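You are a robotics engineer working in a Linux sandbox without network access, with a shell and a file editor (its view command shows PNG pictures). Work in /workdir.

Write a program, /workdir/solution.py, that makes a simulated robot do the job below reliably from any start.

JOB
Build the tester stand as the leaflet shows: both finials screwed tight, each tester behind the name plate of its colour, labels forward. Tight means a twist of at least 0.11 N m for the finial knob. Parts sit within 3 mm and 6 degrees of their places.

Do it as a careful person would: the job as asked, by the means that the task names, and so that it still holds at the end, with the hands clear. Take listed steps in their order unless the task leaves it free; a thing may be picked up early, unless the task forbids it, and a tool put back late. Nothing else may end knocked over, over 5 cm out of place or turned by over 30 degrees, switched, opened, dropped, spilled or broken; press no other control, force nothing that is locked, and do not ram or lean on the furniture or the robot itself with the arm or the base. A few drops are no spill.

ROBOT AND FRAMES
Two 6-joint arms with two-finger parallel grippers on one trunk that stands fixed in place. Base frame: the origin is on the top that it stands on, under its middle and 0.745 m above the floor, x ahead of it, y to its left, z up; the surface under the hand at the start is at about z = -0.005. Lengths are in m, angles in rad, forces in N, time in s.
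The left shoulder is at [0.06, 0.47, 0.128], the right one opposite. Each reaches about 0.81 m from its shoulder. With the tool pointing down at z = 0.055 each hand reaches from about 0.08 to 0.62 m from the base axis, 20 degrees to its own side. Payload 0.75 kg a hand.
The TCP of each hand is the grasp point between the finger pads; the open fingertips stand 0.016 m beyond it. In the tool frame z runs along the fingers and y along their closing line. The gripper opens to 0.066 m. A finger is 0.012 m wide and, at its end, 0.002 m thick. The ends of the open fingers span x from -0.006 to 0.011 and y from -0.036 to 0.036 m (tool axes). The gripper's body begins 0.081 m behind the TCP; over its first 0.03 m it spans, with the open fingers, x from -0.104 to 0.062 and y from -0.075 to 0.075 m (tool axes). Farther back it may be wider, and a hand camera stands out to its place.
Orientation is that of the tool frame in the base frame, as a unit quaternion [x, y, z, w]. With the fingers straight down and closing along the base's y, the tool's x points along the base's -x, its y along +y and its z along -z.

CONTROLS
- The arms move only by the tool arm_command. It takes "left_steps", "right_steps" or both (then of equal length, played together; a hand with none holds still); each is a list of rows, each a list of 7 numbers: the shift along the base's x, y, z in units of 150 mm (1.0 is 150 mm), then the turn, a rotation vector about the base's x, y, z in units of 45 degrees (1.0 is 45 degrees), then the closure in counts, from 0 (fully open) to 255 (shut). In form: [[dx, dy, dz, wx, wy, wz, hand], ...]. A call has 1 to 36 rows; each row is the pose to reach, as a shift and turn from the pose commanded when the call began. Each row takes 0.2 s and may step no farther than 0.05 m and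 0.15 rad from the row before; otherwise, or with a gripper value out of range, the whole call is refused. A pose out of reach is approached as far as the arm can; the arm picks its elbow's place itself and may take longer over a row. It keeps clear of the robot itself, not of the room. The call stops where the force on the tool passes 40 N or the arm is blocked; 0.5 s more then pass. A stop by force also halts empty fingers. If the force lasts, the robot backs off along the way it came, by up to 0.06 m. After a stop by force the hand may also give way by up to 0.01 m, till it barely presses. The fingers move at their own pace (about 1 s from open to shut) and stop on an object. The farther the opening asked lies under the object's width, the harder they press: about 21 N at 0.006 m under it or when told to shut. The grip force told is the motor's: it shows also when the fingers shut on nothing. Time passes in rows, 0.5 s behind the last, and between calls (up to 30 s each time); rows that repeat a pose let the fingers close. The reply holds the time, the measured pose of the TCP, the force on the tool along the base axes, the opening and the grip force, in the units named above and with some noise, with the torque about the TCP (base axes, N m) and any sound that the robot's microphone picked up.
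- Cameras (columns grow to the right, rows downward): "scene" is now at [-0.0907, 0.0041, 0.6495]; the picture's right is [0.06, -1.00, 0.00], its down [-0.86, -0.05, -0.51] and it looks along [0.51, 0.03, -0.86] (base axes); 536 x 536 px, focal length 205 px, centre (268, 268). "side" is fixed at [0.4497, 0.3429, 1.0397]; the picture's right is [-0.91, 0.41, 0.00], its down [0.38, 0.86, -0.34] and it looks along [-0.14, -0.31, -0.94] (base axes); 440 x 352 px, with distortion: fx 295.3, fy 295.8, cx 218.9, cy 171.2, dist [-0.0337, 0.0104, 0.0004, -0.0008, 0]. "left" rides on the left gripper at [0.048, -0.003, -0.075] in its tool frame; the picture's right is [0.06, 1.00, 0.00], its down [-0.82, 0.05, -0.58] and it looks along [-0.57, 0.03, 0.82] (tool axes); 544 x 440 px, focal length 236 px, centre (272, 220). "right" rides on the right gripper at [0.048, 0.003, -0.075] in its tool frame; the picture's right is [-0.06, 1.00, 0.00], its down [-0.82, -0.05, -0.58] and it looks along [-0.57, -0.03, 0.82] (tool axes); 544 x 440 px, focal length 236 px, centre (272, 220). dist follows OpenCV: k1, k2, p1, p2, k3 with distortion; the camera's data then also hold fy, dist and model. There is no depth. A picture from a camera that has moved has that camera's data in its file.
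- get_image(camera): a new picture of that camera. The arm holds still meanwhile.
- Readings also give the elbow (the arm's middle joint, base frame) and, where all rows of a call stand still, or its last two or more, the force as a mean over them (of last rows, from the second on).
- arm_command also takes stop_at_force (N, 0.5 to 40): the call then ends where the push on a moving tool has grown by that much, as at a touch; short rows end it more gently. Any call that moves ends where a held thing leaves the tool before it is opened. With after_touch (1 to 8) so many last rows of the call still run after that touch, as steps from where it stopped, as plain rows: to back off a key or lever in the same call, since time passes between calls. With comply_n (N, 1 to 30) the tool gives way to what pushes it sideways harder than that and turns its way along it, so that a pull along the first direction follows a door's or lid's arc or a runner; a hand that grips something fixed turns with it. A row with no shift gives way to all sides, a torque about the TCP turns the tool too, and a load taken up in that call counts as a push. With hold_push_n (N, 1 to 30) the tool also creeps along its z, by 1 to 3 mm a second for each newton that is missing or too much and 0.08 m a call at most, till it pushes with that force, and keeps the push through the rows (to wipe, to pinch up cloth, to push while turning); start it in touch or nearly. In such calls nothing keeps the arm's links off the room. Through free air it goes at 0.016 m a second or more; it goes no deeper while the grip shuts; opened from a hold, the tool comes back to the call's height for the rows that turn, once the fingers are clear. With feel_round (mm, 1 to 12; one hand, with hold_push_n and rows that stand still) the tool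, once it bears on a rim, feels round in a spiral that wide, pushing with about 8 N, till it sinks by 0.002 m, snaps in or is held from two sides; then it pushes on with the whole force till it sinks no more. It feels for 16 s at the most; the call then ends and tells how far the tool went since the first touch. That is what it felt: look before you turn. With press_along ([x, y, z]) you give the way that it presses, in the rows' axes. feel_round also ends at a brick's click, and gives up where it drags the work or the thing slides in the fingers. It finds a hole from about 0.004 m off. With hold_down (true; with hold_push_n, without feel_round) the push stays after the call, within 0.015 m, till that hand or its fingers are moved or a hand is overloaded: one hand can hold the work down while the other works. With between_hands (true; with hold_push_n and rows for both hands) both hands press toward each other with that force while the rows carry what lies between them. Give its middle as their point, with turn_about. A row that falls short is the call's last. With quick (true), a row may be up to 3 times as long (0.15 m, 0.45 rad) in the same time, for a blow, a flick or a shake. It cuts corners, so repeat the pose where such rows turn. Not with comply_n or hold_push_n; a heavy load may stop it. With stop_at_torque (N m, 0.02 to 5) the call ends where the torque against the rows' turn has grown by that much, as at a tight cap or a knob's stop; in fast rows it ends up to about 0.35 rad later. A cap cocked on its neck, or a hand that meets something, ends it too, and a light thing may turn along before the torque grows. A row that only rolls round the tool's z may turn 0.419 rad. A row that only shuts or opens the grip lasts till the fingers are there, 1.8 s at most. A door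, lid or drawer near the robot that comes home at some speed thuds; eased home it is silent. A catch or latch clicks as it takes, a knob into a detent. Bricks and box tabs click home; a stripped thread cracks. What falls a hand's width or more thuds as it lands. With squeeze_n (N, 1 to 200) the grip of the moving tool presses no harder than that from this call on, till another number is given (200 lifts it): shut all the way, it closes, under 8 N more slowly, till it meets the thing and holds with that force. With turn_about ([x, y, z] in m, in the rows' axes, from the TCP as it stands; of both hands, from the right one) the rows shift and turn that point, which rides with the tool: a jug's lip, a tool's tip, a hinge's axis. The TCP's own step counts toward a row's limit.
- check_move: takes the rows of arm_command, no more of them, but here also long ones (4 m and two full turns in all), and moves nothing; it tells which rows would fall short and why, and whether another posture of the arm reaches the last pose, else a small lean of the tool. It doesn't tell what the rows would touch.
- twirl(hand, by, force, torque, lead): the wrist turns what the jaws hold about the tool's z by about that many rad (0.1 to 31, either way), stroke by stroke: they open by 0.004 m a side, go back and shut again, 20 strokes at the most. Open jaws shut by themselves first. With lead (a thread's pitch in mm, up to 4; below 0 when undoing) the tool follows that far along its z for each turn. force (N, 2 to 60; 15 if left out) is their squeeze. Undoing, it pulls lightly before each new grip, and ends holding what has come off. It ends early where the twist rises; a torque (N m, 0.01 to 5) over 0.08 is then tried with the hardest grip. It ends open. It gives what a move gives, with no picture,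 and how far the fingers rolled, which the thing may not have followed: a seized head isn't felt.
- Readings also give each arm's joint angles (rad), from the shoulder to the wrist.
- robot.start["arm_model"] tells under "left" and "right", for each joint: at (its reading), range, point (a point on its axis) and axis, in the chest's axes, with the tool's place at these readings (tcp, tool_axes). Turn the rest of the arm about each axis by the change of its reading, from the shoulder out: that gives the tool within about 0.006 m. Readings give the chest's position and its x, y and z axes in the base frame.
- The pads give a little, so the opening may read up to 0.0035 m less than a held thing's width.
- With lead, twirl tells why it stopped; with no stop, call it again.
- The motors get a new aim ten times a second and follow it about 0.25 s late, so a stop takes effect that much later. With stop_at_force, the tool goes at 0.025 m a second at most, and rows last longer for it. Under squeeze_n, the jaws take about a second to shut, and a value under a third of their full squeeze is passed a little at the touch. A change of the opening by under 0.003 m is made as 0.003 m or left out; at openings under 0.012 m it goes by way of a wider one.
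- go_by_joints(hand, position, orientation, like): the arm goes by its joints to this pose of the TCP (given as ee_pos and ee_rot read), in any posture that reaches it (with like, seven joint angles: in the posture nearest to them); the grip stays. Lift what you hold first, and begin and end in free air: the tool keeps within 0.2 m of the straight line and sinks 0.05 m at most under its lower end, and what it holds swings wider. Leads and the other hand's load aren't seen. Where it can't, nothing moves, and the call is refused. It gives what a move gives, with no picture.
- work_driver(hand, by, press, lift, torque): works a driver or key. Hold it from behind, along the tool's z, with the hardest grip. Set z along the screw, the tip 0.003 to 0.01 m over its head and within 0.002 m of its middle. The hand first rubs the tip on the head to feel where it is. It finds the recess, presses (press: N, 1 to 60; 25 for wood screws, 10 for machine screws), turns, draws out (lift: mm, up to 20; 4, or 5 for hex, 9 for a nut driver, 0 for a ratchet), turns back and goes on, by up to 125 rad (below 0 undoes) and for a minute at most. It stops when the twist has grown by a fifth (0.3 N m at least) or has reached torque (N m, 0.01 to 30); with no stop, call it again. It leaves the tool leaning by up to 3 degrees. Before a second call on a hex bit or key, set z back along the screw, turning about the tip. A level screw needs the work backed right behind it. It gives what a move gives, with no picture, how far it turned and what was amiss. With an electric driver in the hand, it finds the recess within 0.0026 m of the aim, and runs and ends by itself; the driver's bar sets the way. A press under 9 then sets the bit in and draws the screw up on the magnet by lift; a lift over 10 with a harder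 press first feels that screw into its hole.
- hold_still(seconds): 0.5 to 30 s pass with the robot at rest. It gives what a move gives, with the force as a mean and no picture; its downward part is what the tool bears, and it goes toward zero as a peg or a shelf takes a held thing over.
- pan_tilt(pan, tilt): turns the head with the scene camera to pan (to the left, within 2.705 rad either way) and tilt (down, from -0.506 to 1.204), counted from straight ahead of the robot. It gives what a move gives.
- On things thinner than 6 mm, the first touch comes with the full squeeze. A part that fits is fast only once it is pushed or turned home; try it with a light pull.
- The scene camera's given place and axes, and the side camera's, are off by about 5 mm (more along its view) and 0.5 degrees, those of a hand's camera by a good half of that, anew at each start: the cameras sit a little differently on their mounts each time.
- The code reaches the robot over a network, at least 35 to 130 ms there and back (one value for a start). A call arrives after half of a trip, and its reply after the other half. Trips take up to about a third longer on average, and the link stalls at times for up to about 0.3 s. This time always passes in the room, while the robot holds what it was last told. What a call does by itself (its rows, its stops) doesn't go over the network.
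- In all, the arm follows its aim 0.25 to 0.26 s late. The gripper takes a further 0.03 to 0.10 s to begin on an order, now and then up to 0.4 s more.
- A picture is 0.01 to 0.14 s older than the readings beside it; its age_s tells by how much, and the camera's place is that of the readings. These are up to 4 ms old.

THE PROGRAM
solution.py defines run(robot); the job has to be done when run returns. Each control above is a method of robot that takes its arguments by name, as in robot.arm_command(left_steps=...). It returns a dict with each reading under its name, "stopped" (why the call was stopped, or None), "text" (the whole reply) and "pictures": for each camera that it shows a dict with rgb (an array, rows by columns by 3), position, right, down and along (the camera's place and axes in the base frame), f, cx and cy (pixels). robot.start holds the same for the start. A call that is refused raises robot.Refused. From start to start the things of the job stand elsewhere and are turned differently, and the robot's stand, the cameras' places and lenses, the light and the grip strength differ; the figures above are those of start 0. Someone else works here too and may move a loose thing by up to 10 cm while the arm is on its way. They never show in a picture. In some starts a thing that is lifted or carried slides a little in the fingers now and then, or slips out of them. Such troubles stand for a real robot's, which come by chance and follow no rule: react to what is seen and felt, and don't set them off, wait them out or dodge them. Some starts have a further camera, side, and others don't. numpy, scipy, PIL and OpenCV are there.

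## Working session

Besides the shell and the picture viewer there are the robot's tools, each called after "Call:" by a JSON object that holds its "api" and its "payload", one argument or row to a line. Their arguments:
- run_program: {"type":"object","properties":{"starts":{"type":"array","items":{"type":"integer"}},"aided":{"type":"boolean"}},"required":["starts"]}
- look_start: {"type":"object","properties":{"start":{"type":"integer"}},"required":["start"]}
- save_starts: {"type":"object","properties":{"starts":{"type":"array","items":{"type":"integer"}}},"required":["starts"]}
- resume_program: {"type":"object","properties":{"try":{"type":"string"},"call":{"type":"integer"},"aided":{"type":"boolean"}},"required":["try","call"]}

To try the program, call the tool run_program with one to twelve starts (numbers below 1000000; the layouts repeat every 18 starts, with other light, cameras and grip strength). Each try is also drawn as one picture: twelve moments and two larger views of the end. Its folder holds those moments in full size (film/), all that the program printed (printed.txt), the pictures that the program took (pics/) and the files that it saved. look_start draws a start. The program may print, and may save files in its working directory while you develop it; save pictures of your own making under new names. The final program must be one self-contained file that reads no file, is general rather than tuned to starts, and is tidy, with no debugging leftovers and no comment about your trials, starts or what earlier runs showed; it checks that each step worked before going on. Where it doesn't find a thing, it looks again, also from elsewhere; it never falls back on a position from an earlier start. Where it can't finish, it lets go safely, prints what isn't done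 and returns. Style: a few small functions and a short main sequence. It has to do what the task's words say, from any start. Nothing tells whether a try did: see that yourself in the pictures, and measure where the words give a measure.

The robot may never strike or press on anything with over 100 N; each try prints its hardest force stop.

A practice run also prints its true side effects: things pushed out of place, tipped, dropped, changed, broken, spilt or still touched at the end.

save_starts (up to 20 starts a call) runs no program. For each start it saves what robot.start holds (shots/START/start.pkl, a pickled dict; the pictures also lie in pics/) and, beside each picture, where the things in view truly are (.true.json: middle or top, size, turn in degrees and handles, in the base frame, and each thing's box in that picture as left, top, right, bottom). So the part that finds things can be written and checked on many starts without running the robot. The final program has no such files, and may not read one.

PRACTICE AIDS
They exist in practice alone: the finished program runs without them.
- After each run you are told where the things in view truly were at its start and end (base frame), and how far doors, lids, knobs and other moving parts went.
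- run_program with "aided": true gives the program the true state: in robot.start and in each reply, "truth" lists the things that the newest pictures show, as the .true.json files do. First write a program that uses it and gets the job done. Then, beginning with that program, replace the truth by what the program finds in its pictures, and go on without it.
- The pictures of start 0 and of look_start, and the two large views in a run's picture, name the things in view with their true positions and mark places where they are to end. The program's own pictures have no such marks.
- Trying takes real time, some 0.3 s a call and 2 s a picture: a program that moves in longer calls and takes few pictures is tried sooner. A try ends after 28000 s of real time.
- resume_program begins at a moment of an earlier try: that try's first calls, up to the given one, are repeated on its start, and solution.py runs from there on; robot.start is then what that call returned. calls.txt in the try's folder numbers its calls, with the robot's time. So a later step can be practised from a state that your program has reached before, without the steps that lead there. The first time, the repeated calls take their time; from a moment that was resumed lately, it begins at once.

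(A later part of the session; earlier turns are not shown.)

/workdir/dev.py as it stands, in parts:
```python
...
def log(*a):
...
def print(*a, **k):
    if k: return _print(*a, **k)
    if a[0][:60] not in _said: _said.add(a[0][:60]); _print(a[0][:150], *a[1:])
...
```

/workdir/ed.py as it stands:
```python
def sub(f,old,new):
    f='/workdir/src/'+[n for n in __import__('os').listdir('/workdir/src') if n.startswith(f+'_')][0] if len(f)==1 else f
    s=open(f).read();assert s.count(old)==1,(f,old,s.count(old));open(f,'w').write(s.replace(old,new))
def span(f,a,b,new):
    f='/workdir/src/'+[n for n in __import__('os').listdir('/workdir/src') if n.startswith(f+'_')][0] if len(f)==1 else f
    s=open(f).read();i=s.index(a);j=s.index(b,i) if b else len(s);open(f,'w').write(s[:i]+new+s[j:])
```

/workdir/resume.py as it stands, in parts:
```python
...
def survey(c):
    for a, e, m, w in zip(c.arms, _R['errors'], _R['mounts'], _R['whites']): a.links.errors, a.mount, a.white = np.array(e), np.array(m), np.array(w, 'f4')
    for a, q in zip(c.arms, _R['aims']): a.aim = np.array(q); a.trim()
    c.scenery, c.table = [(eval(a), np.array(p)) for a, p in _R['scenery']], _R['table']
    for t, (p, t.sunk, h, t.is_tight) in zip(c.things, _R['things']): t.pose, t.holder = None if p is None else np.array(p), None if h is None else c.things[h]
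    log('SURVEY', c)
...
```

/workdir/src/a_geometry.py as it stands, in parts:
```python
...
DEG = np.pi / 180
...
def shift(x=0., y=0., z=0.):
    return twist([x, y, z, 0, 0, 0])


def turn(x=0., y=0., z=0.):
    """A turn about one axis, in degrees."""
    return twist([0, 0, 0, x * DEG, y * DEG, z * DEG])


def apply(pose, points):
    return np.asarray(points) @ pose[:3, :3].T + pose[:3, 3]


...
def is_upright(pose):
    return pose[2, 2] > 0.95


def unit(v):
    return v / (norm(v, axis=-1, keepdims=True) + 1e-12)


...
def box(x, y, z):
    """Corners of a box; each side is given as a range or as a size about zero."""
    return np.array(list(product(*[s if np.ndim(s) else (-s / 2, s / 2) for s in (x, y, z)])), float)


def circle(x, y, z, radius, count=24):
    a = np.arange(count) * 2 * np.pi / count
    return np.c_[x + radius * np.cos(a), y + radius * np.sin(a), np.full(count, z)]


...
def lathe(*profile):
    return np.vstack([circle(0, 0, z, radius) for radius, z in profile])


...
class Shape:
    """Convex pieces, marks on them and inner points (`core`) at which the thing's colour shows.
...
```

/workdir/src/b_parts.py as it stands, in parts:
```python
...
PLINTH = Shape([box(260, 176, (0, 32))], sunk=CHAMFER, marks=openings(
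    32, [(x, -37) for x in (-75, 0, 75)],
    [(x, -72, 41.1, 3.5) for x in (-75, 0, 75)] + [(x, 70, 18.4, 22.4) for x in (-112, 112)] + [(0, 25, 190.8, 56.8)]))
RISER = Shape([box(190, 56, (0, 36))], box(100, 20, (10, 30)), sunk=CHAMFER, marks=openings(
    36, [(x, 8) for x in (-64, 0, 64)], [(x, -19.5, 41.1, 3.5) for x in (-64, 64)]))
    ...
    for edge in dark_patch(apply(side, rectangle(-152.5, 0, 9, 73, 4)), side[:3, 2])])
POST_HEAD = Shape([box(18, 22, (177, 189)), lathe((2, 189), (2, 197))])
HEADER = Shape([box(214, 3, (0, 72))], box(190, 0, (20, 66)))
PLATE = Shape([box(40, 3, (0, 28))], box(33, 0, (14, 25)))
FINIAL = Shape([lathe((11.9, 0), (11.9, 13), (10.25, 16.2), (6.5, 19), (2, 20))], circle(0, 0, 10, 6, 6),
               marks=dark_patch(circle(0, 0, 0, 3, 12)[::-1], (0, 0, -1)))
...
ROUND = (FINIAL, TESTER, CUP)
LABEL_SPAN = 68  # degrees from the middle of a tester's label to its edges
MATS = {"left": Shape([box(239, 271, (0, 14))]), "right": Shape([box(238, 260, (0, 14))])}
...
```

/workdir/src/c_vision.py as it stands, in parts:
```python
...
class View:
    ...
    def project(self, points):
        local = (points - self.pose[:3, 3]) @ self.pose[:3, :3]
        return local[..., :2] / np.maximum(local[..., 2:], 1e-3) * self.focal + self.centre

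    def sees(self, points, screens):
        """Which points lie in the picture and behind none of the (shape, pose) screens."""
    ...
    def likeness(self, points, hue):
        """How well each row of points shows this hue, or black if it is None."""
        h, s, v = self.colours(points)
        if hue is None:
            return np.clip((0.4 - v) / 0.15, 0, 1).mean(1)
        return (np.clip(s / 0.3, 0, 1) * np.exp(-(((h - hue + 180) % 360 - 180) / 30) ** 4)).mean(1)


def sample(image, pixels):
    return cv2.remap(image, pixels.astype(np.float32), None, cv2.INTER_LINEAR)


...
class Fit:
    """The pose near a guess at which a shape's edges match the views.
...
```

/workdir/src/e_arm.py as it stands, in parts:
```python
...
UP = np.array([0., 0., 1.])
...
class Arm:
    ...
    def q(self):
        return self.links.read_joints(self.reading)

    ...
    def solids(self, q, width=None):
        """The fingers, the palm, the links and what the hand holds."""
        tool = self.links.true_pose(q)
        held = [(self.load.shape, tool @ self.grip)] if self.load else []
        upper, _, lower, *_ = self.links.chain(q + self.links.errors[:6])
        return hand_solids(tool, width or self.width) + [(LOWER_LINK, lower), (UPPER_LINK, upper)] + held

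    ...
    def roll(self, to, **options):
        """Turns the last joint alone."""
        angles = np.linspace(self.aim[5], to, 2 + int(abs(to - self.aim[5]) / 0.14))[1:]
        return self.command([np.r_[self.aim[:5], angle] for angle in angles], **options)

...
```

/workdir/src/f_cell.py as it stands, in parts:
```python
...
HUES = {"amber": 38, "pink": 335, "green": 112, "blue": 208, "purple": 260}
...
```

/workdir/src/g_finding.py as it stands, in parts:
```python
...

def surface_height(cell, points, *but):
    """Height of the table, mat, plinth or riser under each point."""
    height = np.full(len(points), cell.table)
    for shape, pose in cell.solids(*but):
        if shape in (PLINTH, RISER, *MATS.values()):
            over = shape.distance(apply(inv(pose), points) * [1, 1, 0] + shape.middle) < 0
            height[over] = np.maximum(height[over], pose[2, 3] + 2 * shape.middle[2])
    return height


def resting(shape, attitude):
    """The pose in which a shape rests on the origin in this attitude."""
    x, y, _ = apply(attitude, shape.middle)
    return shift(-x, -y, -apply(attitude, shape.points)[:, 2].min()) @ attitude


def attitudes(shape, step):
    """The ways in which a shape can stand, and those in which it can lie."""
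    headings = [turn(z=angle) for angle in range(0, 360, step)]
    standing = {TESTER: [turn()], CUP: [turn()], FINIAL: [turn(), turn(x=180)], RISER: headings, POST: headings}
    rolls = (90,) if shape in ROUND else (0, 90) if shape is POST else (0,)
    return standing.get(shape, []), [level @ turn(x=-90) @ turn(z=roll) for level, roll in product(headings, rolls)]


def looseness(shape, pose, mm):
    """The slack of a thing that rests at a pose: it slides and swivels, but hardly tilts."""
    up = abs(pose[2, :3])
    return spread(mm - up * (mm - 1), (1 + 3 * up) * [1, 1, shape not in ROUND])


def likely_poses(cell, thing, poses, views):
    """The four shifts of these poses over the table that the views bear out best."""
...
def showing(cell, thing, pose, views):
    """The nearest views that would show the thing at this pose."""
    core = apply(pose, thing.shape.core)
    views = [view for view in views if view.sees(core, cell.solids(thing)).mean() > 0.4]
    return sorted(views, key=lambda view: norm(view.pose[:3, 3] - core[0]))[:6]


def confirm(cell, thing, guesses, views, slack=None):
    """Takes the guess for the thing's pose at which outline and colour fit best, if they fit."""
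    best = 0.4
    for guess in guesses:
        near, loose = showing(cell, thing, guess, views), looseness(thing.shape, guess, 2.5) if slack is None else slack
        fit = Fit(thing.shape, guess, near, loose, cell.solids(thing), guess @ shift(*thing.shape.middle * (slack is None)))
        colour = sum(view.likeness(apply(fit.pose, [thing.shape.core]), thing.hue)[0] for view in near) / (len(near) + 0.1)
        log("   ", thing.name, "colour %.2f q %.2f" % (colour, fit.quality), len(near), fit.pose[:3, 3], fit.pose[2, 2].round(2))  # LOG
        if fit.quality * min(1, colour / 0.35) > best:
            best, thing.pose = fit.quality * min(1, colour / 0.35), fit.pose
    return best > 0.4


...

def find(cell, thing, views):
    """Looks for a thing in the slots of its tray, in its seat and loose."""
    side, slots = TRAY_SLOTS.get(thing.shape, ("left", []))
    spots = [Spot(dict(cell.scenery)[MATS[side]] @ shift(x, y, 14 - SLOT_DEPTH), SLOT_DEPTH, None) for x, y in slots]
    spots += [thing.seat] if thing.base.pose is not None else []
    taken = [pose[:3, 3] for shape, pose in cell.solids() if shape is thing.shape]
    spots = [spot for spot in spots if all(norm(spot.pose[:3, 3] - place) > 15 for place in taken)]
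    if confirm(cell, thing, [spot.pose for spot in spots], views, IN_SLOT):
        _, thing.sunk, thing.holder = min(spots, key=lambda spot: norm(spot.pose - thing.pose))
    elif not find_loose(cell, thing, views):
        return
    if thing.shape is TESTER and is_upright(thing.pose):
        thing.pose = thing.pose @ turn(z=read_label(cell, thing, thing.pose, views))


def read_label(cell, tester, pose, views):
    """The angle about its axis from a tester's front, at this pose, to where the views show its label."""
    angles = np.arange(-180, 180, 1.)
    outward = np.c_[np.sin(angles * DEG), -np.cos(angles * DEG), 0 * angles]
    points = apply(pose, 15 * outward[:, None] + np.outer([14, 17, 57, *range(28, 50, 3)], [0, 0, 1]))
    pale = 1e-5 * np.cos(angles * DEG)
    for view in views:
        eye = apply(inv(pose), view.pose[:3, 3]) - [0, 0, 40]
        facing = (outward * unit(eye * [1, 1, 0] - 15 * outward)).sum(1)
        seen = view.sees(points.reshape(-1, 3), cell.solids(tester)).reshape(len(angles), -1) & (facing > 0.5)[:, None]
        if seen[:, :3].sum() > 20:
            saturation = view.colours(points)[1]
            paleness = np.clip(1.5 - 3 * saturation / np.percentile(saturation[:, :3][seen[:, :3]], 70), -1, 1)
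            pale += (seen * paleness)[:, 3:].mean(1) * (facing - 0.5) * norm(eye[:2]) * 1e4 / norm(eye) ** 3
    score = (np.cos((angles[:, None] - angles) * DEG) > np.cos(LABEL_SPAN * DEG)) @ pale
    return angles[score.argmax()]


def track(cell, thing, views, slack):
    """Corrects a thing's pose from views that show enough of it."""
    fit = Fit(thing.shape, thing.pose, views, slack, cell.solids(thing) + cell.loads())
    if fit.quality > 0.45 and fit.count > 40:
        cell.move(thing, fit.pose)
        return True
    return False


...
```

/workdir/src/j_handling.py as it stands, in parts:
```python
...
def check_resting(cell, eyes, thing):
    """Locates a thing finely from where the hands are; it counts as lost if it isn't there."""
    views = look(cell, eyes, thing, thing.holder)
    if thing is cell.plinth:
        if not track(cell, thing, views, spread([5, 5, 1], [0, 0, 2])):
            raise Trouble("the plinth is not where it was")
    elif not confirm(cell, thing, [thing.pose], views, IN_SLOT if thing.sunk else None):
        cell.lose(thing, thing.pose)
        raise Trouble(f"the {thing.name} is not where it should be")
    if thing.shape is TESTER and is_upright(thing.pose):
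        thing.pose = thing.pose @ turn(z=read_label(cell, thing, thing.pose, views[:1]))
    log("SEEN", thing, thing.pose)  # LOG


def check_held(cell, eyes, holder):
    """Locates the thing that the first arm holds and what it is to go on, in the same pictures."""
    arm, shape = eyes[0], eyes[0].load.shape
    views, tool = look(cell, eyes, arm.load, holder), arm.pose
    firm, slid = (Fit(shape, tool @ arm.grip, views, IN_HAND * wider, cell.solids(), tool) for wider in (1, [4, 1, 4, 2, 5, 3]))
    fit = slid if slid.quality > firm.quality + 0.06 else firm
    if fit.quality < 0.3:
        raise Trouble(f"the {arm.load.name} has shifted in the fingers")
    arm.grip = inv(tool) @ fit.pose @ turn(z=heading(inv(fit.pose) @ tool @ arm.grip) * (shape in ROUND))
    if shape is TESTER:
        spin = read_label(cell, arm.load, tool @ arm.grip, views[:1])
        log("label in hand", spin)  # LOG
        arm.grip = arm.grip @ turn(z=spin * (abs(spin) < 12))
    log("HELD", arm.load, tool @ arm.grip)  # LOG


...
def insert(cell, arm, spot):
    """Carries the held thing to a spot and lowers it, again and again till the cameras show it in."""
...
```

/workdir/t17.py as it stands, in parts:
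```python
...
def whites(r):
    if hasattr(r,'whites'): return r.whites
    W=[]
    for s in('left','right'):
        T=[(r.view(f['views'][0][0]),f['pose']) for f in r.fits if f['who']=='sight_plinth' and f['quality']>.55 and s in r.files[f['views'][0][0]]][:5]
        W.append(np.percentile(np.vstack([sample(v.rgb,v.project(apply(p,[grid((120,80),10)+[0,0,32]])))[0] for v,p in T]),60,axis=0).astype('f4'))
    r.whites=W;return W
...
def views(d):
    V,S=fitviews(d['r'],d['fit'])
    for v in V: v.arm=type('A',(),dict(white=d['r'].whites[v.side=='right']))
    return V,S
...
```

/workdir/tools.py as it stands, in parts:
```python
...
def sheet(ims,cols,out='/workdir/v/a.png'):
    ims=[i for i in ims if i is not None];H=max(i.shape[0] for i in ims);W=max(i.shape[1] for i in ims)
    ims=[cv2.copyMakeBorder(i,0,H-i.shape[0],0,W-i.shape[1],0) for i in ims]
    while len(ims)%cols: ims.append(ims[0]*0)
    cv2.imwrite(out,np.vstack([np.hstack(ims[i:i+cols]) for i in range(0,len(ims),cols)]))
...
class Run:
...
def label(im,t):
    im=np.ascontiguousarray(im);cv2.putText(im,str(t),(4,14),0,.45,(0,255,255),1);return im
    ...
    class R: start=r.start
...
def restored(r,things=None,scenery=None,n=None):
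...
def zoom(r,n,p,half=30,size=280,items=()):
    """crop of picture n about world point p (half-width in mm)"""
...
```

View /workdir/v/a.png

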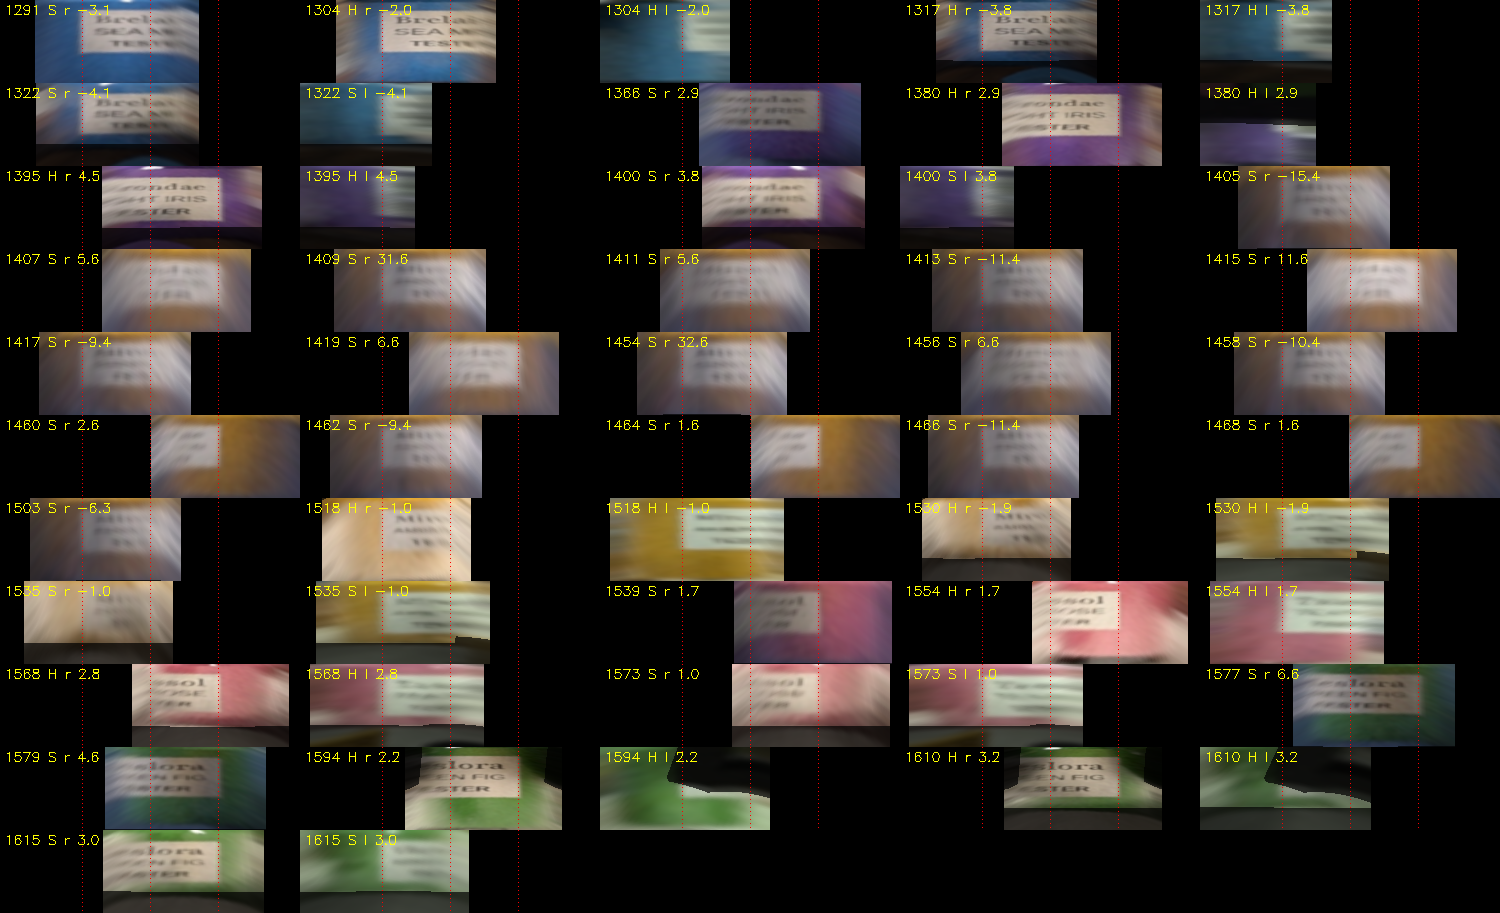

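```bash
cd /workdir && cat > t19.py <<'EOF'
from t17 import *
C=pickle.load(open('v/labels.pkl','rb'));R={};D=[]
angles=np.arange(-180,180,1.);outward=np.c_[np.sin(angles*DEG),-np.cos(angles*DEG),0*angles];Z=np.arange(10,61,1.)
for c in C:
    if c['run'] not in R: R[c['run']]=Run(*c['run']);whites(R[c['run']])
    c['r']=R[c['run']]
    try: V,S=views(c)
    except Exception as e: print(c['tag'],e);continue
    pose=c['pose'];P=apply(pose,15*outward[:,None]+np.outer(Z,[0,0,1]));vs=[]
    for v in V:
        eye=apply(inv(pose),v.pose[:3,3])-[0,0,40]
        vs.append(dict(eye=eye,facing=(outward*unit(eye*[1,1,0]-15*outward)).sum(1),seen=v.sees(P.reshape(-1,3),S).reshape(360,-1),rgb=sample(v.rgb,v.project(P)),white=v.arm.white))
    D.append(dict(tag=c['tag'],near=c['near'],vs=vs,col=[k for k in HUES if k[:4] in c['tag']][0]))
pickle.dump(D,open('v/unwrapped.pkl','wb'))
EOF
python3 t19.py; cat > t20.py <<'EOF'
import pickle,numpy as np,cv2,sys
from numpy.linalg import norm
np.set_printoptions(precision=1,suppress=True,linewidth=170)
D=pickle.load(open('v/unwrapped.pkl','rb'));DEG=np.pi/180;angles=np.arange(-180,180,1.);HUES={"amber": 38, "pink": 335, "green": 112, "blue": 208, "purple": 260}
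zi=np.array([14,17,57,*range(28,50,3)])-10
def read(d,span=71,lam=0,k=3,mix=0.,nv=9,cap=.2):
    pale=1e-5*np.cos(angles*DEG)*0;rise=0*pale
    tint=cv2.cvtColor(np.float32([[[HUES[d['col']],1,1]]]),cv2.COLOR_HSV2RGB)[0,0];w=(1-tint)/(1-tint).sum()-mix*tint/tint.sum()
    for v in d['vs'][:nv]:
        eye,facing=v['eye'],v['facing'];seen=v['seen'][:,zi]&(facing>.5)[:,None];rgb=v['rgb'][:,zi]
        if seen[:,:3].sum()>20:
            sat=cv2.cvtColor(rgb/v['white'],cv2.COLOR_RGB2HSV)[...,1]
            p=np.clip(1.5-3*sat/np.percentile(sat[:,:3][seen[:,:3]],70),-1,1);wt=(facing-.5)*norm(eye[:2])*1e4/norm(eye)**3
            pale+=(seen*p)[:,3:].mean(1)*wt
            t=np.log(rgb+40)@w;g=(np.roll(t,-k,0)-np.roll(t,k,0))*seen
            rise+=np.tanh(np.median(g[:,3:],1)/cap)*cap*wt
    s=(np.cos((angles[:,None]-angles)*DEG)>np.cos(span*DEG))@pale+lam*(np.roll(rise,span)-np.roll(rise,-span))
    return angles[s.argmax()]
def rep(**k):
    e=np.array([read(d,**dict(k,nv=k.get('nv',9) if d['near'] else 9)) for d in D]);n=np.array([d['near'] for d in D])
    print(k,'near mean %.1f'%np.median(e[n]),np.percentile(abs(e[n]),[50,80,90,95,100]),(abs(e[n])>4).sum(),'far',np.percentile(abs(e[~n]),[50,90,100]));return e
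if __name__=='__main__':
    rep(nv=1);rep()
    for lam in(300,1000,3000):
        for mix in (0,.5,1): rep(lam=lam,mix=mix,nv=1);rep(lam=lam,mix=mix)
EOF
python3 t20.py
```

```text
{'nv': 1} near mean 0.0 [  1.    4.    9.   21.9 101. ] 17 far [ 1.   3.6 12. ]
{} near mean 0.0 [  1.    3.    8.   21.9 101. ] 14 far [ 1.   3.6 12. ]
{'lam': 300, 'mix': 0, 'nv': 1} near mean -1.5 [  2.5   3.    4.    4.5 110. ] 5 far [1. 2. 4.]
{'lam': 300, 'mix': 0} near mean -1.0 [  2.    3.    4.    4.5 110. ] 5 far [1. 2. 4.]
{'lam': 300, 'mix': 0.5, 'nv': 1} near mean -1.0 [  2.   3.   3.   3. 109.] 4 far [1. 2. 2.]
{'lam': 300, 'mix': 0.5} near mean -1.0 [  2.   3.   3.   3. 109.] 4 far [1. 2. 2.]
{'lam': 300, 'mix': 1, 'nv': 1} near mean -1.0 [  1.    2.    3.    3.5 106. ] 3 far [ 1.  2. 13.]
{'lam': 300, 'mix': 1} near mean -1.0 [  1.    2.    2.9   3.  106. ] 3 far [ 1.  2. 13.]
{'lam': 1000, 'mix': 0, 'nv': 1} near mean -2.0 [  3.    4.   43.3  68.9 110. ] 12 far [1. 2. 4.]
{'lam': 1000, 'mix': 0} near mean -2.0 [  2.    4.    4.   53.5 110. ] 9 far [1. 2. 4.]
{'lam': 1000, 'mix': 0.5, 'nv': 1} near mean -2.0 [ 2.   3.   3.   4.5 92. ] 5 far [1. 2. 3.]
{'lam': 1000, 'mix': 0.5} near mean -1.0 [ 2.   3.   3.   3.5 92. ] 4 far [1. 2. 3.]
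{'lam': 1000, 'mix': 1, 'nv': 1} near mean -1.0 [ 2.   3.   3.   3.5 39. ] 4 far [1. 2. 3.]
{'lam': 1000, 'mix': 1} near mean -1.0 [ 2.   2.8  3.   3.  39. ] 4 far [1. 2. 3.]
{'lam': 3000, 'mix': 0, 'nv': 1} near mean -2.0 [  3.   38.6  66.9 104.6 114. ] 22 far [ 1.  2. 66.]
{'lam': 3000, 'mix': 0} near mean -1.5 [  2.    4.   52.1  78.1 111. ] 16 far [ 1.  2. 66.]
{'lam': 3000, 'mix': 0.5, 'nv': 1} near mean -2.0 [ 2.   3.   3.9 20.  92. ] 6 far [ 1.  2. 66.]
{'lam': 3000, 'mix': 0.5} near mean -1.0 [ 2.  3.  3.  4. 92.] 4 far [ 1.  2. 66.]
{'lam': 3000, 'mix': 1, 'nv': 1} near mean -1.0 [ 2.  3.  3.  4. 83.] 4 far [1. 2. 8.]
{'lam': 3000, 'mix': 1} near mean -1.0 [ 2.   3.   3.   3.5 83. ] 4 far [1. 2. 8.]
```

```bash
cd /workdir && python3 -c "
from t20 import *
for span in (69,70):
  for lam in (300,600):
    for mix in (.7,1):
      for k in (2,4): e=rep(lam=lam,mix=mix,span=span,k=k)
e=rep(lam=600,mix=.8,span=70,k=3)
print([(d['tag'],x) for d,x in zip(D,e) if abs(x)>2.5])
"
```

```text
{'lam': 300, 'mix': 0.7, 'span': 69, 'k': 2} near mean 0.0 [  1.   1.   2.   2. 106.] 3 far [1. 3. 4.]
{'lam': 300, 'mix': 0.7, 'span': 69, 'k': 4} near mean 0.0 [  1.   1.   2.   2. 106.] 3 far [1. 3. 5.]
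{'lam': 300, 'mix': 1, 'span': 69, 'k': 2} near mean 0.5 [  1.   2.   3.   3. 104.] 3 far [ 2.  4. 13.]
{'lam': 300, 'mix': 1, 'span': 69, 'k': 4} near mean 0.0 [  1.   2.   2.   3. 103.] 3 far [2.  3.6 5. ]
{'lam': 600, 'mix': 0.7, 'span': 69, 'k': 2} near mean 0.0 [  1.    1.    2.    2.5 106. ] 3 far [1. 3. 4.]
{'lam': 600, 'mix': 0.7, 'span': 69, 'k': 4} near mean 0.0 [  1.    2.    2.    2.5 106. ] 3 far [2. 3. 5.]
{'lam': 600, 'mix': 1, 'span': 69, 'k': 2} near mean 0.0 [  1.   2.   3.   3. 104.] 3 far [2. 4. 5.]
{'lam': 600, 'mix': 1, 'span': 69, 'k': 4} near mean 0.0 [ 1.   1.8  2.   3.  84. ] 3 far [2.  3.6 5. ]
{'lam': 300, 'mix': 0.7, 'span': 70, 'k': 2} near mean 0.0 [  1.   1.   2.   2. 107.] 3 far [1. 2. 3.]
{'lam': 300, 'mix': 0.7, 'span': 70, 'k': 4} near mean -1.0 [  1.    2.    2.    3.5 107. ] 3 far [1. 2. 4.]
{'lam': 300, 'mix': 1, 'span': 70, 'k': 2} near mean 0.0 [  1.   1.   2.   2. 105.] 3 far [ 1.  3. 13.]
{'lam': 300, 'mix': 1, 'span': 70, 'k': 4} near mean -0.5 [  1.   2.   2.   2. 104.] 3 far [ 1.  3. 14.]
{'lam': 600, 'mix': 0.7, 'span': 70, 'k': 2} near mean 0.0 [  1.   1.   2.   2. 107.] 3 far [1. 2. 3.]
{'lam': 600, 'mix': 0.7, 'span': 70, 'k': 4} near mean -1.0 [  1.    2.    3.    3.5 107. ] 3 far [1. 2. 4.]
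{'lam': 600, 'mix': 1, 'span': 70, 'k': 2} near mean 0.0 [  1.   2.   2.   3. 105.] 3 far [1. 3. 4.]
{'lam': 600, 'mix': 1, 'span': 70, 'k': 4} near mean -1.0 [ 1.  2.  2.  2. 85.] 3 far [1. 3. 4.]
{'lam': 600, 'mix': 0.8, 'span': 70, 'k': 3} near mean 0.0 [  1.    1.8   2.    2.5 107. ] 3 far [1. 2. 4.]
[('1:1411S amber', np.float64(20.0)), ('1:1456S amber', np.float64(22.0)), ('3:1024S blue', np.float64(107.0)), ('3:1289S green', np.float64(-3.0)), ('5:973S amber', np.float64(-4.0)), ('18/0 blue ', np.float64(-4.0)), ('18/3 blue ', np.float64(3.0))]
```

```bash
cd /workdir && cat > t21.py <<'EOF'
import t20
from t20 import *
def read(d,span=70,lam=60,mix=.7,nv=9,cap=.2,off=.3,prior=0,fac=.5,zo=(20,57)):
    score=0*angles;zi=np.array([*zo,*range(27,52,3)])-10;inside=np.cos((angles[:,None]-angles)*DEG)>np.cos(span*DEG)
    tint=cv2.cvtColor(np.float32([[[HUES[d['col']],1,1]]]),cv2.COLOR_HSV2RGB)[0,0];w=(1-tint)/(1-tint).sum()-mix*tint/tint.sum()
    for v in d['vs'][:nv]:
        eye,facing=v['eye'],v['facing'];seen=v['seen'][:,zi];t=np.log(v['rgb'][:,zi]+40)@w
        wt=np.maximum(facing-fac,0)*norm(eye[:2])*1e4/norm(eye)**3
        rise=np.tanh(np.median(((np.roll(t,-2,0)-np.roll(t,2,0))*seen)[:,2:],1)/cap)*wt
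        paler=((np.tanh((np.median(t[:,2:],1)[:,None]-t[:,:2])/cap)-off)*seen[:,:2]).mean(1)*(seen.mean(1)>.7)*wt
        score+=inside@paler+lam*(np.roll(rise,span)-np.roll(rise,-span))
    d['s']=score
    return angles[(score+prior*d['near']*np.exp(-(angles/15)**2)).argmax()]
t20.read=read
for off in(.2,.35,.5):
  for lam in (30,60,120): rep(off=off,lam=lam)
e=rep(off=.3,lam=60,prior=.5);print([(d['tag'],x) for d,x in zip(D,e) if abs(x)>2.5])
print(np.percentile([d['s'].max()-d['s'][abs(angles-angles[d['s'].argmax()])>10].max() for d in D],[0,5,20,50,90]))
EOF
python3 t21.py
```

```text
{'off': 0.2, 'lam': 30} near mean 0.0 [ 1.  1.  1.  2. 21.] 2 far [1. 3. 4.]
{'off': 0.2, 'lam': 60} near mean 0.0 [ 1.  1.  2.  2. 21.] 2 far [1. 3. 4.]
{'off': 0.2, 'lam': 120} near mean 0.0 [ 1.  1.  2.  2. 21.] 2 far [1.  2.6 4. ]
{'off': 0.35, 'lam': 30} near mean 0.0 [ 1.  1.  2.  2. 21.] 2 far [1. 3. 4.]
{'off': 0.35, 'lam': 60} near mean 0.0 [ 1.  1.  2.  2. 23.] 2 far [1.  2.6 4. ]
{'off': 0.35, 'lam': 120} near mean 0.0 [ 1.  1.  2.  2. 52.] 2 far [1.  2.6 4. ]
{'off': 0.5, 'lam': 30} near mean 0.0 [ 1.  1.  2.  2. 27.] 2 far [1.  2.6 4. ]
{'off': 0.5, 'lam': 60} near mean 0.0 [ 1.  1.  2.  2. 52.] 2 far [1.  2.6 4. ]
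{'off': 0.5, 'lam': 120} near mean 0.0 [ 1.  1.  2.  2. 52.] 2 far [1.  2.6 4. ]
{'off': 0.3, 'lam': 60, 'prior': 0.5} near mean 0.0 [1. 1. 1. 2. 3.] 0 far [1.  2.6 4. ]
[('5:973S amber', np.float64(-3.0)), ('13/4 green', np.float64(-3.0)), ('18/0 blue ', np.float64(-4.0)), ('18/0 amber', np.float64(-3.0)), ('18/3 blue ', np.float64(3.0))]
[0.  0.3 0.7 1.9 7.6]
```

```bash
cd /workdir && cat > /tmp/e.py <<'EOF'
import sys;sys.path.insert(0,'/workdir')
from ed import *
span('g','def read_label','def track','''def read_label(cell, tester, pose, views, trust=0.4):
    """The turn about its axis from a tester's front, at this pose, to where the views show its label.

    The label shows against the glass in those colours that the glass holds back.
    """
    angles = np.arange(-180, 180, 1.)
    outward = np.c_[np.sin(angles * DEG), -np.cos(angles * DEG), 0 * angles]
    points = apply(pose, 15 * outward[:, None] + np.outer([20, 57, *range(27, 52, 3)], UP))
    covered = np.cos((angles[:, None] - angles) * DEG) > np.cos(LABEL_SPAN * DEG)
    tint = cv2.cvtColor(np.float32([[[tester.hue, 1, 1]]]), cv2.COLOR_HSV2RGB).ravel()
    score = trust * np.exp(-(angles / 15) ** 2)
    for view in views:
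        eye = apply(inv(pose), view.pose[:3, 3]) - 40 * UP
        facing = (outward * unit(eye * [1, 1, 0] - 15 * outward)).sum(1)
        seen = view.sees(points.reshape(-1, 3), cell.solids(tester)).reshape(len(angles), -1)
        pale = sample(view.tone, view.project(points)) @ ((1 - tint) / sum(1 - tint) - 0.7 * tint / sum(tint))
        edge = np.tanh(5 * np.median(((np.roll(pale, -2, 0) - np.roll(pale, 2, 0)) * seen)[:, 2:], 1))
        face = (np.tanh(5 * (np.median(pale[:, 2:], 1)[:, None] - pale[:, :2])) - 0.25) * seen[:, :2]
        weight = np.maximum(facing - 0.5, 0) * norm(eye[:2]) * 1e4 / norm(eye) ** 3
        score += covered @ (weight * face.mean(1) * (seen.mean(1) > 0.7))
        score += 45 * (np.roll(weight * edge, LABEL_SPAN) - np.roll(weight * edge, -LABEL_SPAN))
    log("label", angles[score.argmax()], score.max().round(1))  # LOG
    return turn(z=angles[score.argmax()])


''')
sub('g','thing.pose = thing.pose @ turn(z=read_label(cell, thing, thing.pose, views))','thing.pose = thing.pose @ read_label(cell, thing, thing.pose, views, trust=0)')
sub('j','thing.pose = thing.pose @ turn(z=read_label(cell, thing, thing.pose, views[:1]))','thing.pose = thing.pose @ read_label(cell, thing, thing.pose, views)')
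span('j','        spin = read_label','    log("HELD"','        arm.grip = arm.grip @ read_label(cell, arm.load, tool @ arm.grip, views)\n')
sub('b','LABEL_SPAN = 68','LABEL_SPAN = 70')
sub('b','POST_HEAD = Shape([box(18, 22, (177, 189)), lathe((2, 189), (2, 197))])\n','')
EOF
python3 /tmp/e.py
cat > t22.py <<'EOF'
# finial survey crops
from t17 import *
ims=[]
for n,k in [(18,0),(18,1),(18,3),(18,5),(13,4),(13,14),(13,1)]:
    r=Run(n,k)
    for name,sh,p,*_ in r.survey[0]:
        if sh=='FINIAL' and p is not None:
            f=[f for f in r.fits if f['shape']=='FINIAL' and f['n']<=r.survey[2] and norm(f['pose']-p)<1e-3][0]
            print(n,k,p[:3,3],p[2,2].round(2),round(f['quality'],2),[int(norm(q[:3,3]-p[:3,3])) for m,q in f['views']])
            row=[zoom(r,m,apply(p,FINIAL.middle),22,120) for m,_ in f['views']];ims+=row+[row[0]*0]*(6-len(row))
sheet(ims,12)
EOF
python3 t22.py
```

```text
18 0 [ 378.3 -286.2   10.2] 1.0 0.71 [328, 329, 351, 351, 378, 485]
18 0 [ 172.09 -268.2    10.41] 1.0 0.62 [311, 335, 405, 463, 503, 532]
18 1 [ 173.64 -265.22    8.84] -1.0 0.68 [318, 340, 361, 363, 375, 372]
18 1 [ 200.03 -451.15    4.61] 1.0 0.59 [358, 365, 435, 493, 621, 628]
18 3 [ 243.61 -121.36    4.86] 1.0 0.7 [313, 336, 361, 367, 400, 416]
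18 3 [ 257.75 -333.09    2.81] 1.0 0.55 [324, 353, 369, 376, 665, 716]
18 5 [ 296.1  -147.89    4.33] 1.0 0.72 [318, 320, 337, 340, 336, 351]
18 5 [ 268.8  -415.85   16.93] 0.0 0.57 [327, 334, 388, 417, 535, 564]
13 4 [ 290.32 -140.46    6.35] 1.0 0.75 [327, 330, 347, 357, 368, 399]
13 4 [ 358.93 -341.69   22.55] -1.0 0.64 [318, 320, 325, 328, 383, 412]
13 14 [ 256.89 -178.04    4.92] 1.0 0.75 [325, 344, 346, 354, 375, 380]
13 14 [ 300.11 -374.69    5.05] 1.0 0.64 [334, 340, 354, 390, 419, 493]
13 1 [ 174.07 -265.29    8.85] -1.0 0.67 [318, 342, 369, 374, 395, 413]
13 1 [ 200.6 -451.6    3.2] 1.0 0.52 [359, 367, 437, 513, 627, 757]
```

View /workdir/v/a.png

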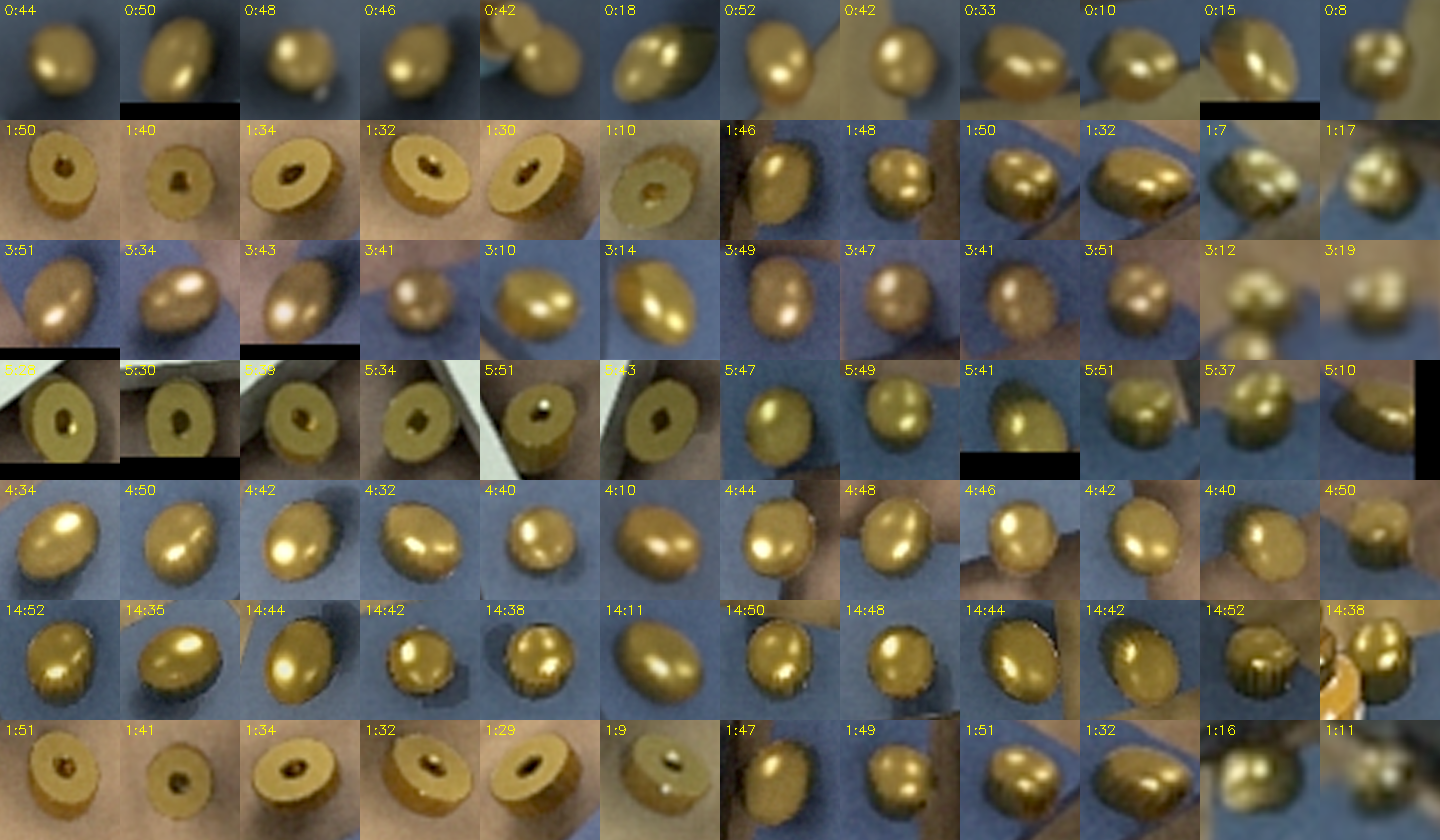

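```bash
cd /workdir && cat > /tmp/e.py <<'EOF'
import sys;sys.path.insert(0,'/workdir')
from ed import *
span('g','def confirm','def find(','''def hole_evidence(pose, views):
    """How far the views bear out that a finial's dark hole lies where this pose has it."""
    darkness = []
    for view in views:
        if unit(apply(inv(pose), view.pose[:3, 3]))[2] < -0.45:
            hole, face = sample(view.tone, view.project(apply(pose, [circle(0, 0, 0, r) for r in (1.3, 7)]))).mean(2)
            darkness.append(np.clip(np.percentile(face, 10) - np.median(hole) - 0.1, -0.15, 0.15))
    return sum(darkness) / (len(darkness) + 0.1) - 0.05 * (not is_upright(pose))


def confirm(cell, thing, guesses, views, slack=None):
    """Takes the guess for the thing's pose at which outline and colour fit best, if they fit."""
    best, shape = 0.4, thing.shape
    for guess in guesses:
        near, loose = showing(cell, thing, guess, views), looseness(shape, guess, 2.5) if slack is None else slack
        fit = Fit(shape, guess, near, loose, cell.solids(thing), guess @ shift(*shape.middle * (slack is None)))
        colour = sum(view.likeness(apply(fit.pose, [shape.core]), thing.hue)[0] for view in near) / (len(near) + 0.1)
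        score = (fit.quality + (hole_evidence(fit.pose, near) if shape is FINIAL else 0)) * min(1, colour / 0.35)
        log("   ", thing.name, "colour %.2f q %.2f score %.2f" % (colour, fit.quality, score), len(near), fit.pose[:3, 3], fit.pose[2, 2].round(2))  # LOG
        if score > best:
            best, thing.pose = score, fit.pose
    return best > 0.4


def find_loose(cell, thing, views):
    """Looks all over the table for a thing that stands or lies loose."""
    shape = thing.shape
    for group in filter(None, attitudes(shape, 10)):
        guesses = list(likely_poses(cell, thing, [resting(shape, one) for one in group], views))
        if confirm(cell, thing, guesses + [guess @ turn(z=180) for guess in guesses if shape is RISER], views):
            if shape is FINIAL:
                x, y, _ = apply(thing.pose, shape.middle)
                ways_up = product(set(surface_height(cell, circle(x, y, 0, 12))), sum(attitudes(shape, 20), []))
                confirm(cell, thing, [shift(x, y, z) @ resting(shape, one) for z, one in ways_up], views)
            return True
    return False


''')
sub('g','def surface_height(cell, points, *but):','def surface_height(cell, points):')
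sub('g','in cell.solids(*but):\n        if shape in (PLINTH','in cell.solids():\n        if shape in (PLINTH')
EOF
python3 /tmp/e.py; cat > t23.py <<'EOF'
# redo the survey's finding offline:  t23.py name-substring RUN:START ...
from t17 import *
import tools,time
def survey_state(n,k):
    r=Run(n,k);c=restored(r,r.survey[0],r.survey[1],r.survey[2]);V=[]
    for a,w in zip(c.arms,whites(r)): a.white=w
    for e in r.views:
        if e['n']<=r.survey[2] and 'scene' not in r.files[e['n']]:
            v=r.view(e['n'],True);v.arm=c.arms[v.side=='right'];V.append(v)
    return r,c,V
if __name__=='__main__':
  for a in sys.argv[2:]:
    r,c,V=survey_state(*a.split(':'));T=[t for t in c.things if sys.argv[1] in t.name]
    for t in T: t.pose=None
    for t in T:
        L=[];tools.log=lambda *a:L.append(a);t0=time.time();find(c,t,V)
        L=[l for l in L if l[0]=='   '];B={}
        for l in L:
            if t.pose is None or norm(l[4]-t.pose[:3,3])<30: key=round(l[5]);B[key]=max(B.get(key,('',)),(l[2][-4:],l[2][:18]))
        print(a,t.name[-10:],None if t.pose is None else (t.pose[:3,3].round(),round(t.pose[2,2])),B,'other',max([l[2][-4:] for l in L if t.pose is None or norm(l[4]-t.pose[:3,3])>30],default=''),'%.0fs'%(time.time()-t0))
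EOF
python3 t23.py finial 18:0 18:1 18:3 18:5 13:4 13:14 13:1 13:0
```

```text
18:0  left post (array([ 379., -286.,    9.]), 1) {1: ('0.71', 'colour 0.98 q 0.71'), -1: ('0.43', 'colour 0.98 q 0.61'), 0: ('0.56', 'colour 0.98 q 0.61')} other 0.61 7s
18:0 right post (array([ 172., -269.,    9.]), 1) {1: ('0.61', 'colour 0.96 q 0.61'), -1: ('0.39', 'colour 0.97 q 0.57'), 0: ('0.57', 'colour 0.98 q 0.62')} other 0.46 8s
18:1  left post (array([ 174., -265.,    9.]), -1) {-1: ('0.77', 'colour 0.98 q 0.68'), 1: ('0.66', 'colour 0.98 q 0.66'), 0: ('0.49', 'colour 0.98 q 0.54')} other 0.49 7s
18:1 right post (array([ 200., -451.,    3.]), 1) {1: ('0.49', 'colour 0.98 q 0.49'), -1: ('0.30', 'colour 0.98 q 0.48'), 0: ('0.49', 'colour 0.98 q 0.54')} other 0.27 8s
18:3  left post (array([ 244., -121.,    4.]), 1) {1: ('0.66', 'colour 0.96 q 0.66'), -1: ('0.44', 'colour 0.98 q 0.62'), 0: ('0.50', 'colour 0.98 q 0.55')} other 0.53 7s
18:3 right post (array([ 258., -333.,    2.]), 1) {1: ('0.53', 'colour 0.98 q 0.53'), -1: ('0.34', 'colour 0.98 q 0.54'), 0: ('0.44', 'colour 0.98 q 0.49')} other 0.33 8s
18:5  left post (array([ 296., -149.,   18.]), -1) {-1: ('0.81', 'colour 0.98 q 0.72'), 1: ('0.72', 'colour 0.98 q 0.72'), 0: ('0.58', 'colour 0.98 q 0.63')} other 0.55 7s
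18:5 right post (array([ 266., -408.,   10.]), 1) {1: ('0.55', 'colour 0.98 q 0.55'), -1: ('0.36', 'colour 0.98 q 0.55'), 0: ('0.53', 'colour 0.98 q 0.58')} other 0.39 8s
13:4  left post (array([ 290., -140.,    6.]), 1) {1: ('0.76', 'colour 0.91 q 0.76'), -1: ('0.50', 'colour 0.94 q 0.67'), 0: ('0.58', 'colour 0.98 q 0.63')} other 0.36 8s
13:4 right post (array([ 359., -341.,    7.]), 1) {-1: ('0.39', 'colour 0.94 q 0.57'), 0: ('0.50', 'colour 0.84 q 0.55'), 1: ('0.59', 'colour 0.94 q 0.59')} other 0.33 41s
13:14  left post (array([ 257., -178.,    5.]), 1) {1: ('0.75', 'colour 0.92 q 0.75'), -1: ('0.49', 'colour 0.96 q 0.66'), 0: ('0.56', 'colour 0.98 q 0.61')} other 0.64 7s
13:14 right post (array([ 300., -375.,    5.]), 1) {1: ('0.64', 'colour 0.96 q 0.64'), -1: ('0.40', 'colour 0.97 q 0.59'), 0: ('0.53', 'colour 0.98 q 0.58')} other 0.38 7s
13:1  left post (array([ 174., -265.,    9.]), -1) {-1: ('0.76', 'colour 0.98 q 0.66'), 1: ('0.65', 'colour 0.98 q 0.65'), 0: ('0.48', 'colour 0.98 q 0.53')} other 0.52 7s
13:1 right post (array([ 201., -452.,    3.]), 1) {1: ('0.52', 'colour 0.98 q 0.52'), -1: ('0.26', 'colour 0.98 q 0.45'), 0: ('0.49', 'colour 0.96 q 0.54')} other 0.38 8sTraceback (most recent call last):
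  File "/workdir/t23.py", line 13, in <module>
    r,c,V=survey_state(*a.split(':'));T=[t for t in c.things if sys.argv[1] in t.name]
          ~~~~~~~~~~~~^^^^^^^^^^^^^^^
  File "/workdir/t23.py", line 5, in survey_state
    r=Run(n,k);c=restored(r,r.survey[0],r.survey[1],r.survey[2]);V=[]
                            ^^^^^^^^
AttributeError: 'Run' object has no attribute 'survey'
```

```bash
cd /workdir && cat > /tmp/e.py <<'EOF'
import sys;sys.path.insert(0,'/workdir')
from ed import *
sub('g','''np.median(hole) - 0.1, -0.15, 0.15))
    return sum(darkness) / (len(darkness) + 0.1) - 0.05 * (not is_upright(pose))''','''np.median(hole) - 0.1, -0.15, 0.2))
    return np.mean(darkness or [0 if is_upright(pose) else -0.12])''')
sub('g','''    return sorted(views, key=lambda view: norm(view.pose[:3, 3] - core[0]))[:6]''','''    far = {view: norm(view.pose[:3, 3] - core[0]) for view in views}
    views.sort(key=far.get)
    return views[:2] + [view for view in views[2:6] if far[view] < 1.35 * far[views[1]]]''')
EOF
python3 /tmp/e.py; python3 t23.py finial 18:0 18:1 18:3 18:5 | cut -c1-200; python3 t23.py plate 18:0 18:1 18:3 18:5 13:4 13:14 | cut -c1-200
```

```text
18:0  left post (array([ 379., -286.,    9.]), 1) {1: ('0.70', 'colour 0.98 q 0.70'), -1: ('0.43', 'colour 0.98 q 0.57'), 0: ('0.50', 'colour 0.98 q 0.62')} other 0.61 7s
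18:0 right post (array([ 172., -269.,   10.]), 1) {1: ('0.61', 'colour 0.92 q 0.61'), -1: ('0.42', 'colour 0.95 q 0.57'), 0: ('0.46', 'colour 0.96 q 0.58')} other 0.51 8s
18:1  left post (array([ 174., -265.,    9.]), -1) {-1: ('0.87', 'colour 0.98 q 0.68'), 1: ('0.66', 'colour 0.98 q 0.66'), 0: ('0.42', 'colour 0.98 q 0.54')} other 0.46 8s
18:1 right post (array([ 200., -452.,    2.]), 1) {1: ('0.46', 'colour 0.97 q 0.46'), -1: ('0.35', 'colour 0.97 q 0.50'), 0: ('0.42', 'colour 0.97 q 0.54')} other 0.27 8s
18:3  left post (array([ 244., -121.,    4.]), 1) {1: ('0.66', 'colour 0.96 q 0.66'), -1: ('0.49', 'colour 0.98 q 0.62'), 0: ('0.43', 'colour 0.98 q 0.55')} other 0.61 7s
18:3 right post (array([ 258., -333.,    2.]), 1) {1: ('0.61', 'colour 0.97 q 0.61'), -1: ('0.44', 'colour 0.98 q 0.59'), 0: ('0.47', 'colour 0.98 q 0.59')} other 0.36 7s
18:5  left post (array([ 296., -149.,   18.]), -1) {-1: ('0.92', 'colour 0.98 q 0.72'), 1: ('0.72', 'colour 0.98 q 0.72'), 0: ('0.51', 'colour 0.98 q 0.63')} other 0.59 7s
18:5 right post (array([ 266., -408.,   11.]), 1) {1: ('0.59', 'colour 0.98 q 0.59'), -1: ('0.44', 'colour 0.98 q 0.58'), 0: ('0.47', 'colour 0.98 q 0.59')} other 0.47 7s
18:0 rple plate (array([262., 286.,  -1.]), 1) {1: ('0.60', 'colour 0.91 q 0.60')} other 0.01 0s
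18:0 blue plate (array([197., 327.,  -1.]), 1) {1: ('0.64', 'colour 0.81 q 0.64')} other 0.00 0s
18:0 reen plate (array([262., 359.,  -0.]), 1) {1: ('0.63', 'colour 0.95 q 0.63')} other 0.00 0s
18:0 pink plate (array([196., 247.,  -1.]), 1) {1: ('0.70', 'colour 0.98 q 0.70')} other 0.00 0s
18:0 mber plate (array([261., 214.,  -0.]), 1) {1: ('0.71', 'colour 0.90 q 0.71')} other 0.09 0s
18:1 rple plate (array([297., 181.,  -7.]), 1) {1: ('0.66', 'colour 0.90 q 0.66')} other 0.04 0s
18:1 blue plate (array([234., 223.,  -7.]), 1) {1: ('0.56', 'colour 0.85 q 0.56')} other 0.00 0s
18:1 reen plate (array([299., 253.,  -7.]), 1) {1: ('0.65', 'colour 0.79 q 0.65')} other 0.00 0s
18:1 pink plate (array([231., 143.,  -7.]), 1) {1: ('0.66', 'colour 0.91 q 0.66')} other 0.00 0s
18:1 mber plate (array([296., 109.,  -7.]), 1) {1: ('0.71', 'colour 0.90 q 0.71')} other 0.01 0s
18:3 rple plate (array([290., 361.,  -6.]), 1) {1: ('0.59', 'colour 0.85 q 0.59')} other 0.00 0s
18:3 blue plate (array([221., 393.,  -6.]), 1) {1: ('0.55', 'colour 0.64 q 0.55')} other 0.00 0s
18:3 reen plate (array([282., 433.,  -6.]), 1) {1: ('0.52', 'colour 0.71 q 0.52')} other 0.00 0s
18:3 pink plate (array([230., 315.,  -6.]), 1) {1: ('0.65', 'colour 0.97 q 0.65')} other 0.00 0s
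18:3 mber plate (array([297., 290.,  -6.]), 1) {1: ('0.70', 'colour 0.90 q 0.70')} other 0.15 0s
18:5 rple plate (array([268., 267.,   2.]), 1) {1: ('0.64', 'colour 0.90 q 0.64')} other 0.00 0s
18:5 blue plate (array([198., 299.,   2.]), 1) {1: ('0.64', 'colour 0.97 q 0.64')} other 0.00 0s
18:5 reen plate (array([259., 339.,   1.]), 1) {1: ('0.66', 'colour 0.95 q 0.66')} other 0.06 0s
18:5 pink plate (array([208., 220.,   1.]), 1) {1: ('0.70', 'colour 0.89 q 0.70')} other 0.01 0s
18:5 mber plate (array([276., 196.,   2.]), 1) {1: ('0.70', 'colour 0.90 q 0.70')} other 0.01 0s
13:4 rple plate (array([290., 347.,  -3.]), 1) {1: ('0.63', 'colour 0.93 q 0.63')} other 0.00 0s
13:4 blue plate (array([223., 382.,  -3.]), 1) {1: ('0.56', 'colour 0.71 q 0.56')} other 0.00 0s
13:4 reen plate (array([286., 418.,  -3.]), 1) {1: ('0.55', 'colour 0.71 q 0.55')} other 0.00 0s
13:4 pink plate (array([228., 303.,  -4.]), 1) {1: ('0.68', 'colour 0.96 q 0.68')} other 0.00 0s
13:4 mber plate (array([295., 275.,  -3.]), 1) {1: ('0.71', 'colour 0.86 q 0.71')} other 0.06 0s
13:14 rple plate (array([323., 265.,  -5.]), 1) {1: ('0.64', 'colour 0.97 q 0.64')} other 0.03 0s
13:14 blue plate (array([257., 303.,  -5.]), 1) {1: ('0.58', 'colour 0.95 q 0.58')} other 0.00 0s
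13:14 reen plate (array([321., 337.,  -5.]), 1) {1: ('0.64', 'colour 0.97 q 0.64')} other 0.00 0s
13:14 pink plate (array([259., 223.,  -4.]), 1) {1: ('0.64', 'colour 0.96 q 0.64')} other 0.01 0s
13:14 mber plate (array([326., 193.,  -4.]), 1) {1: ('0.70', 'colour 0.90 q 0.70')} other 0.26 0s
```

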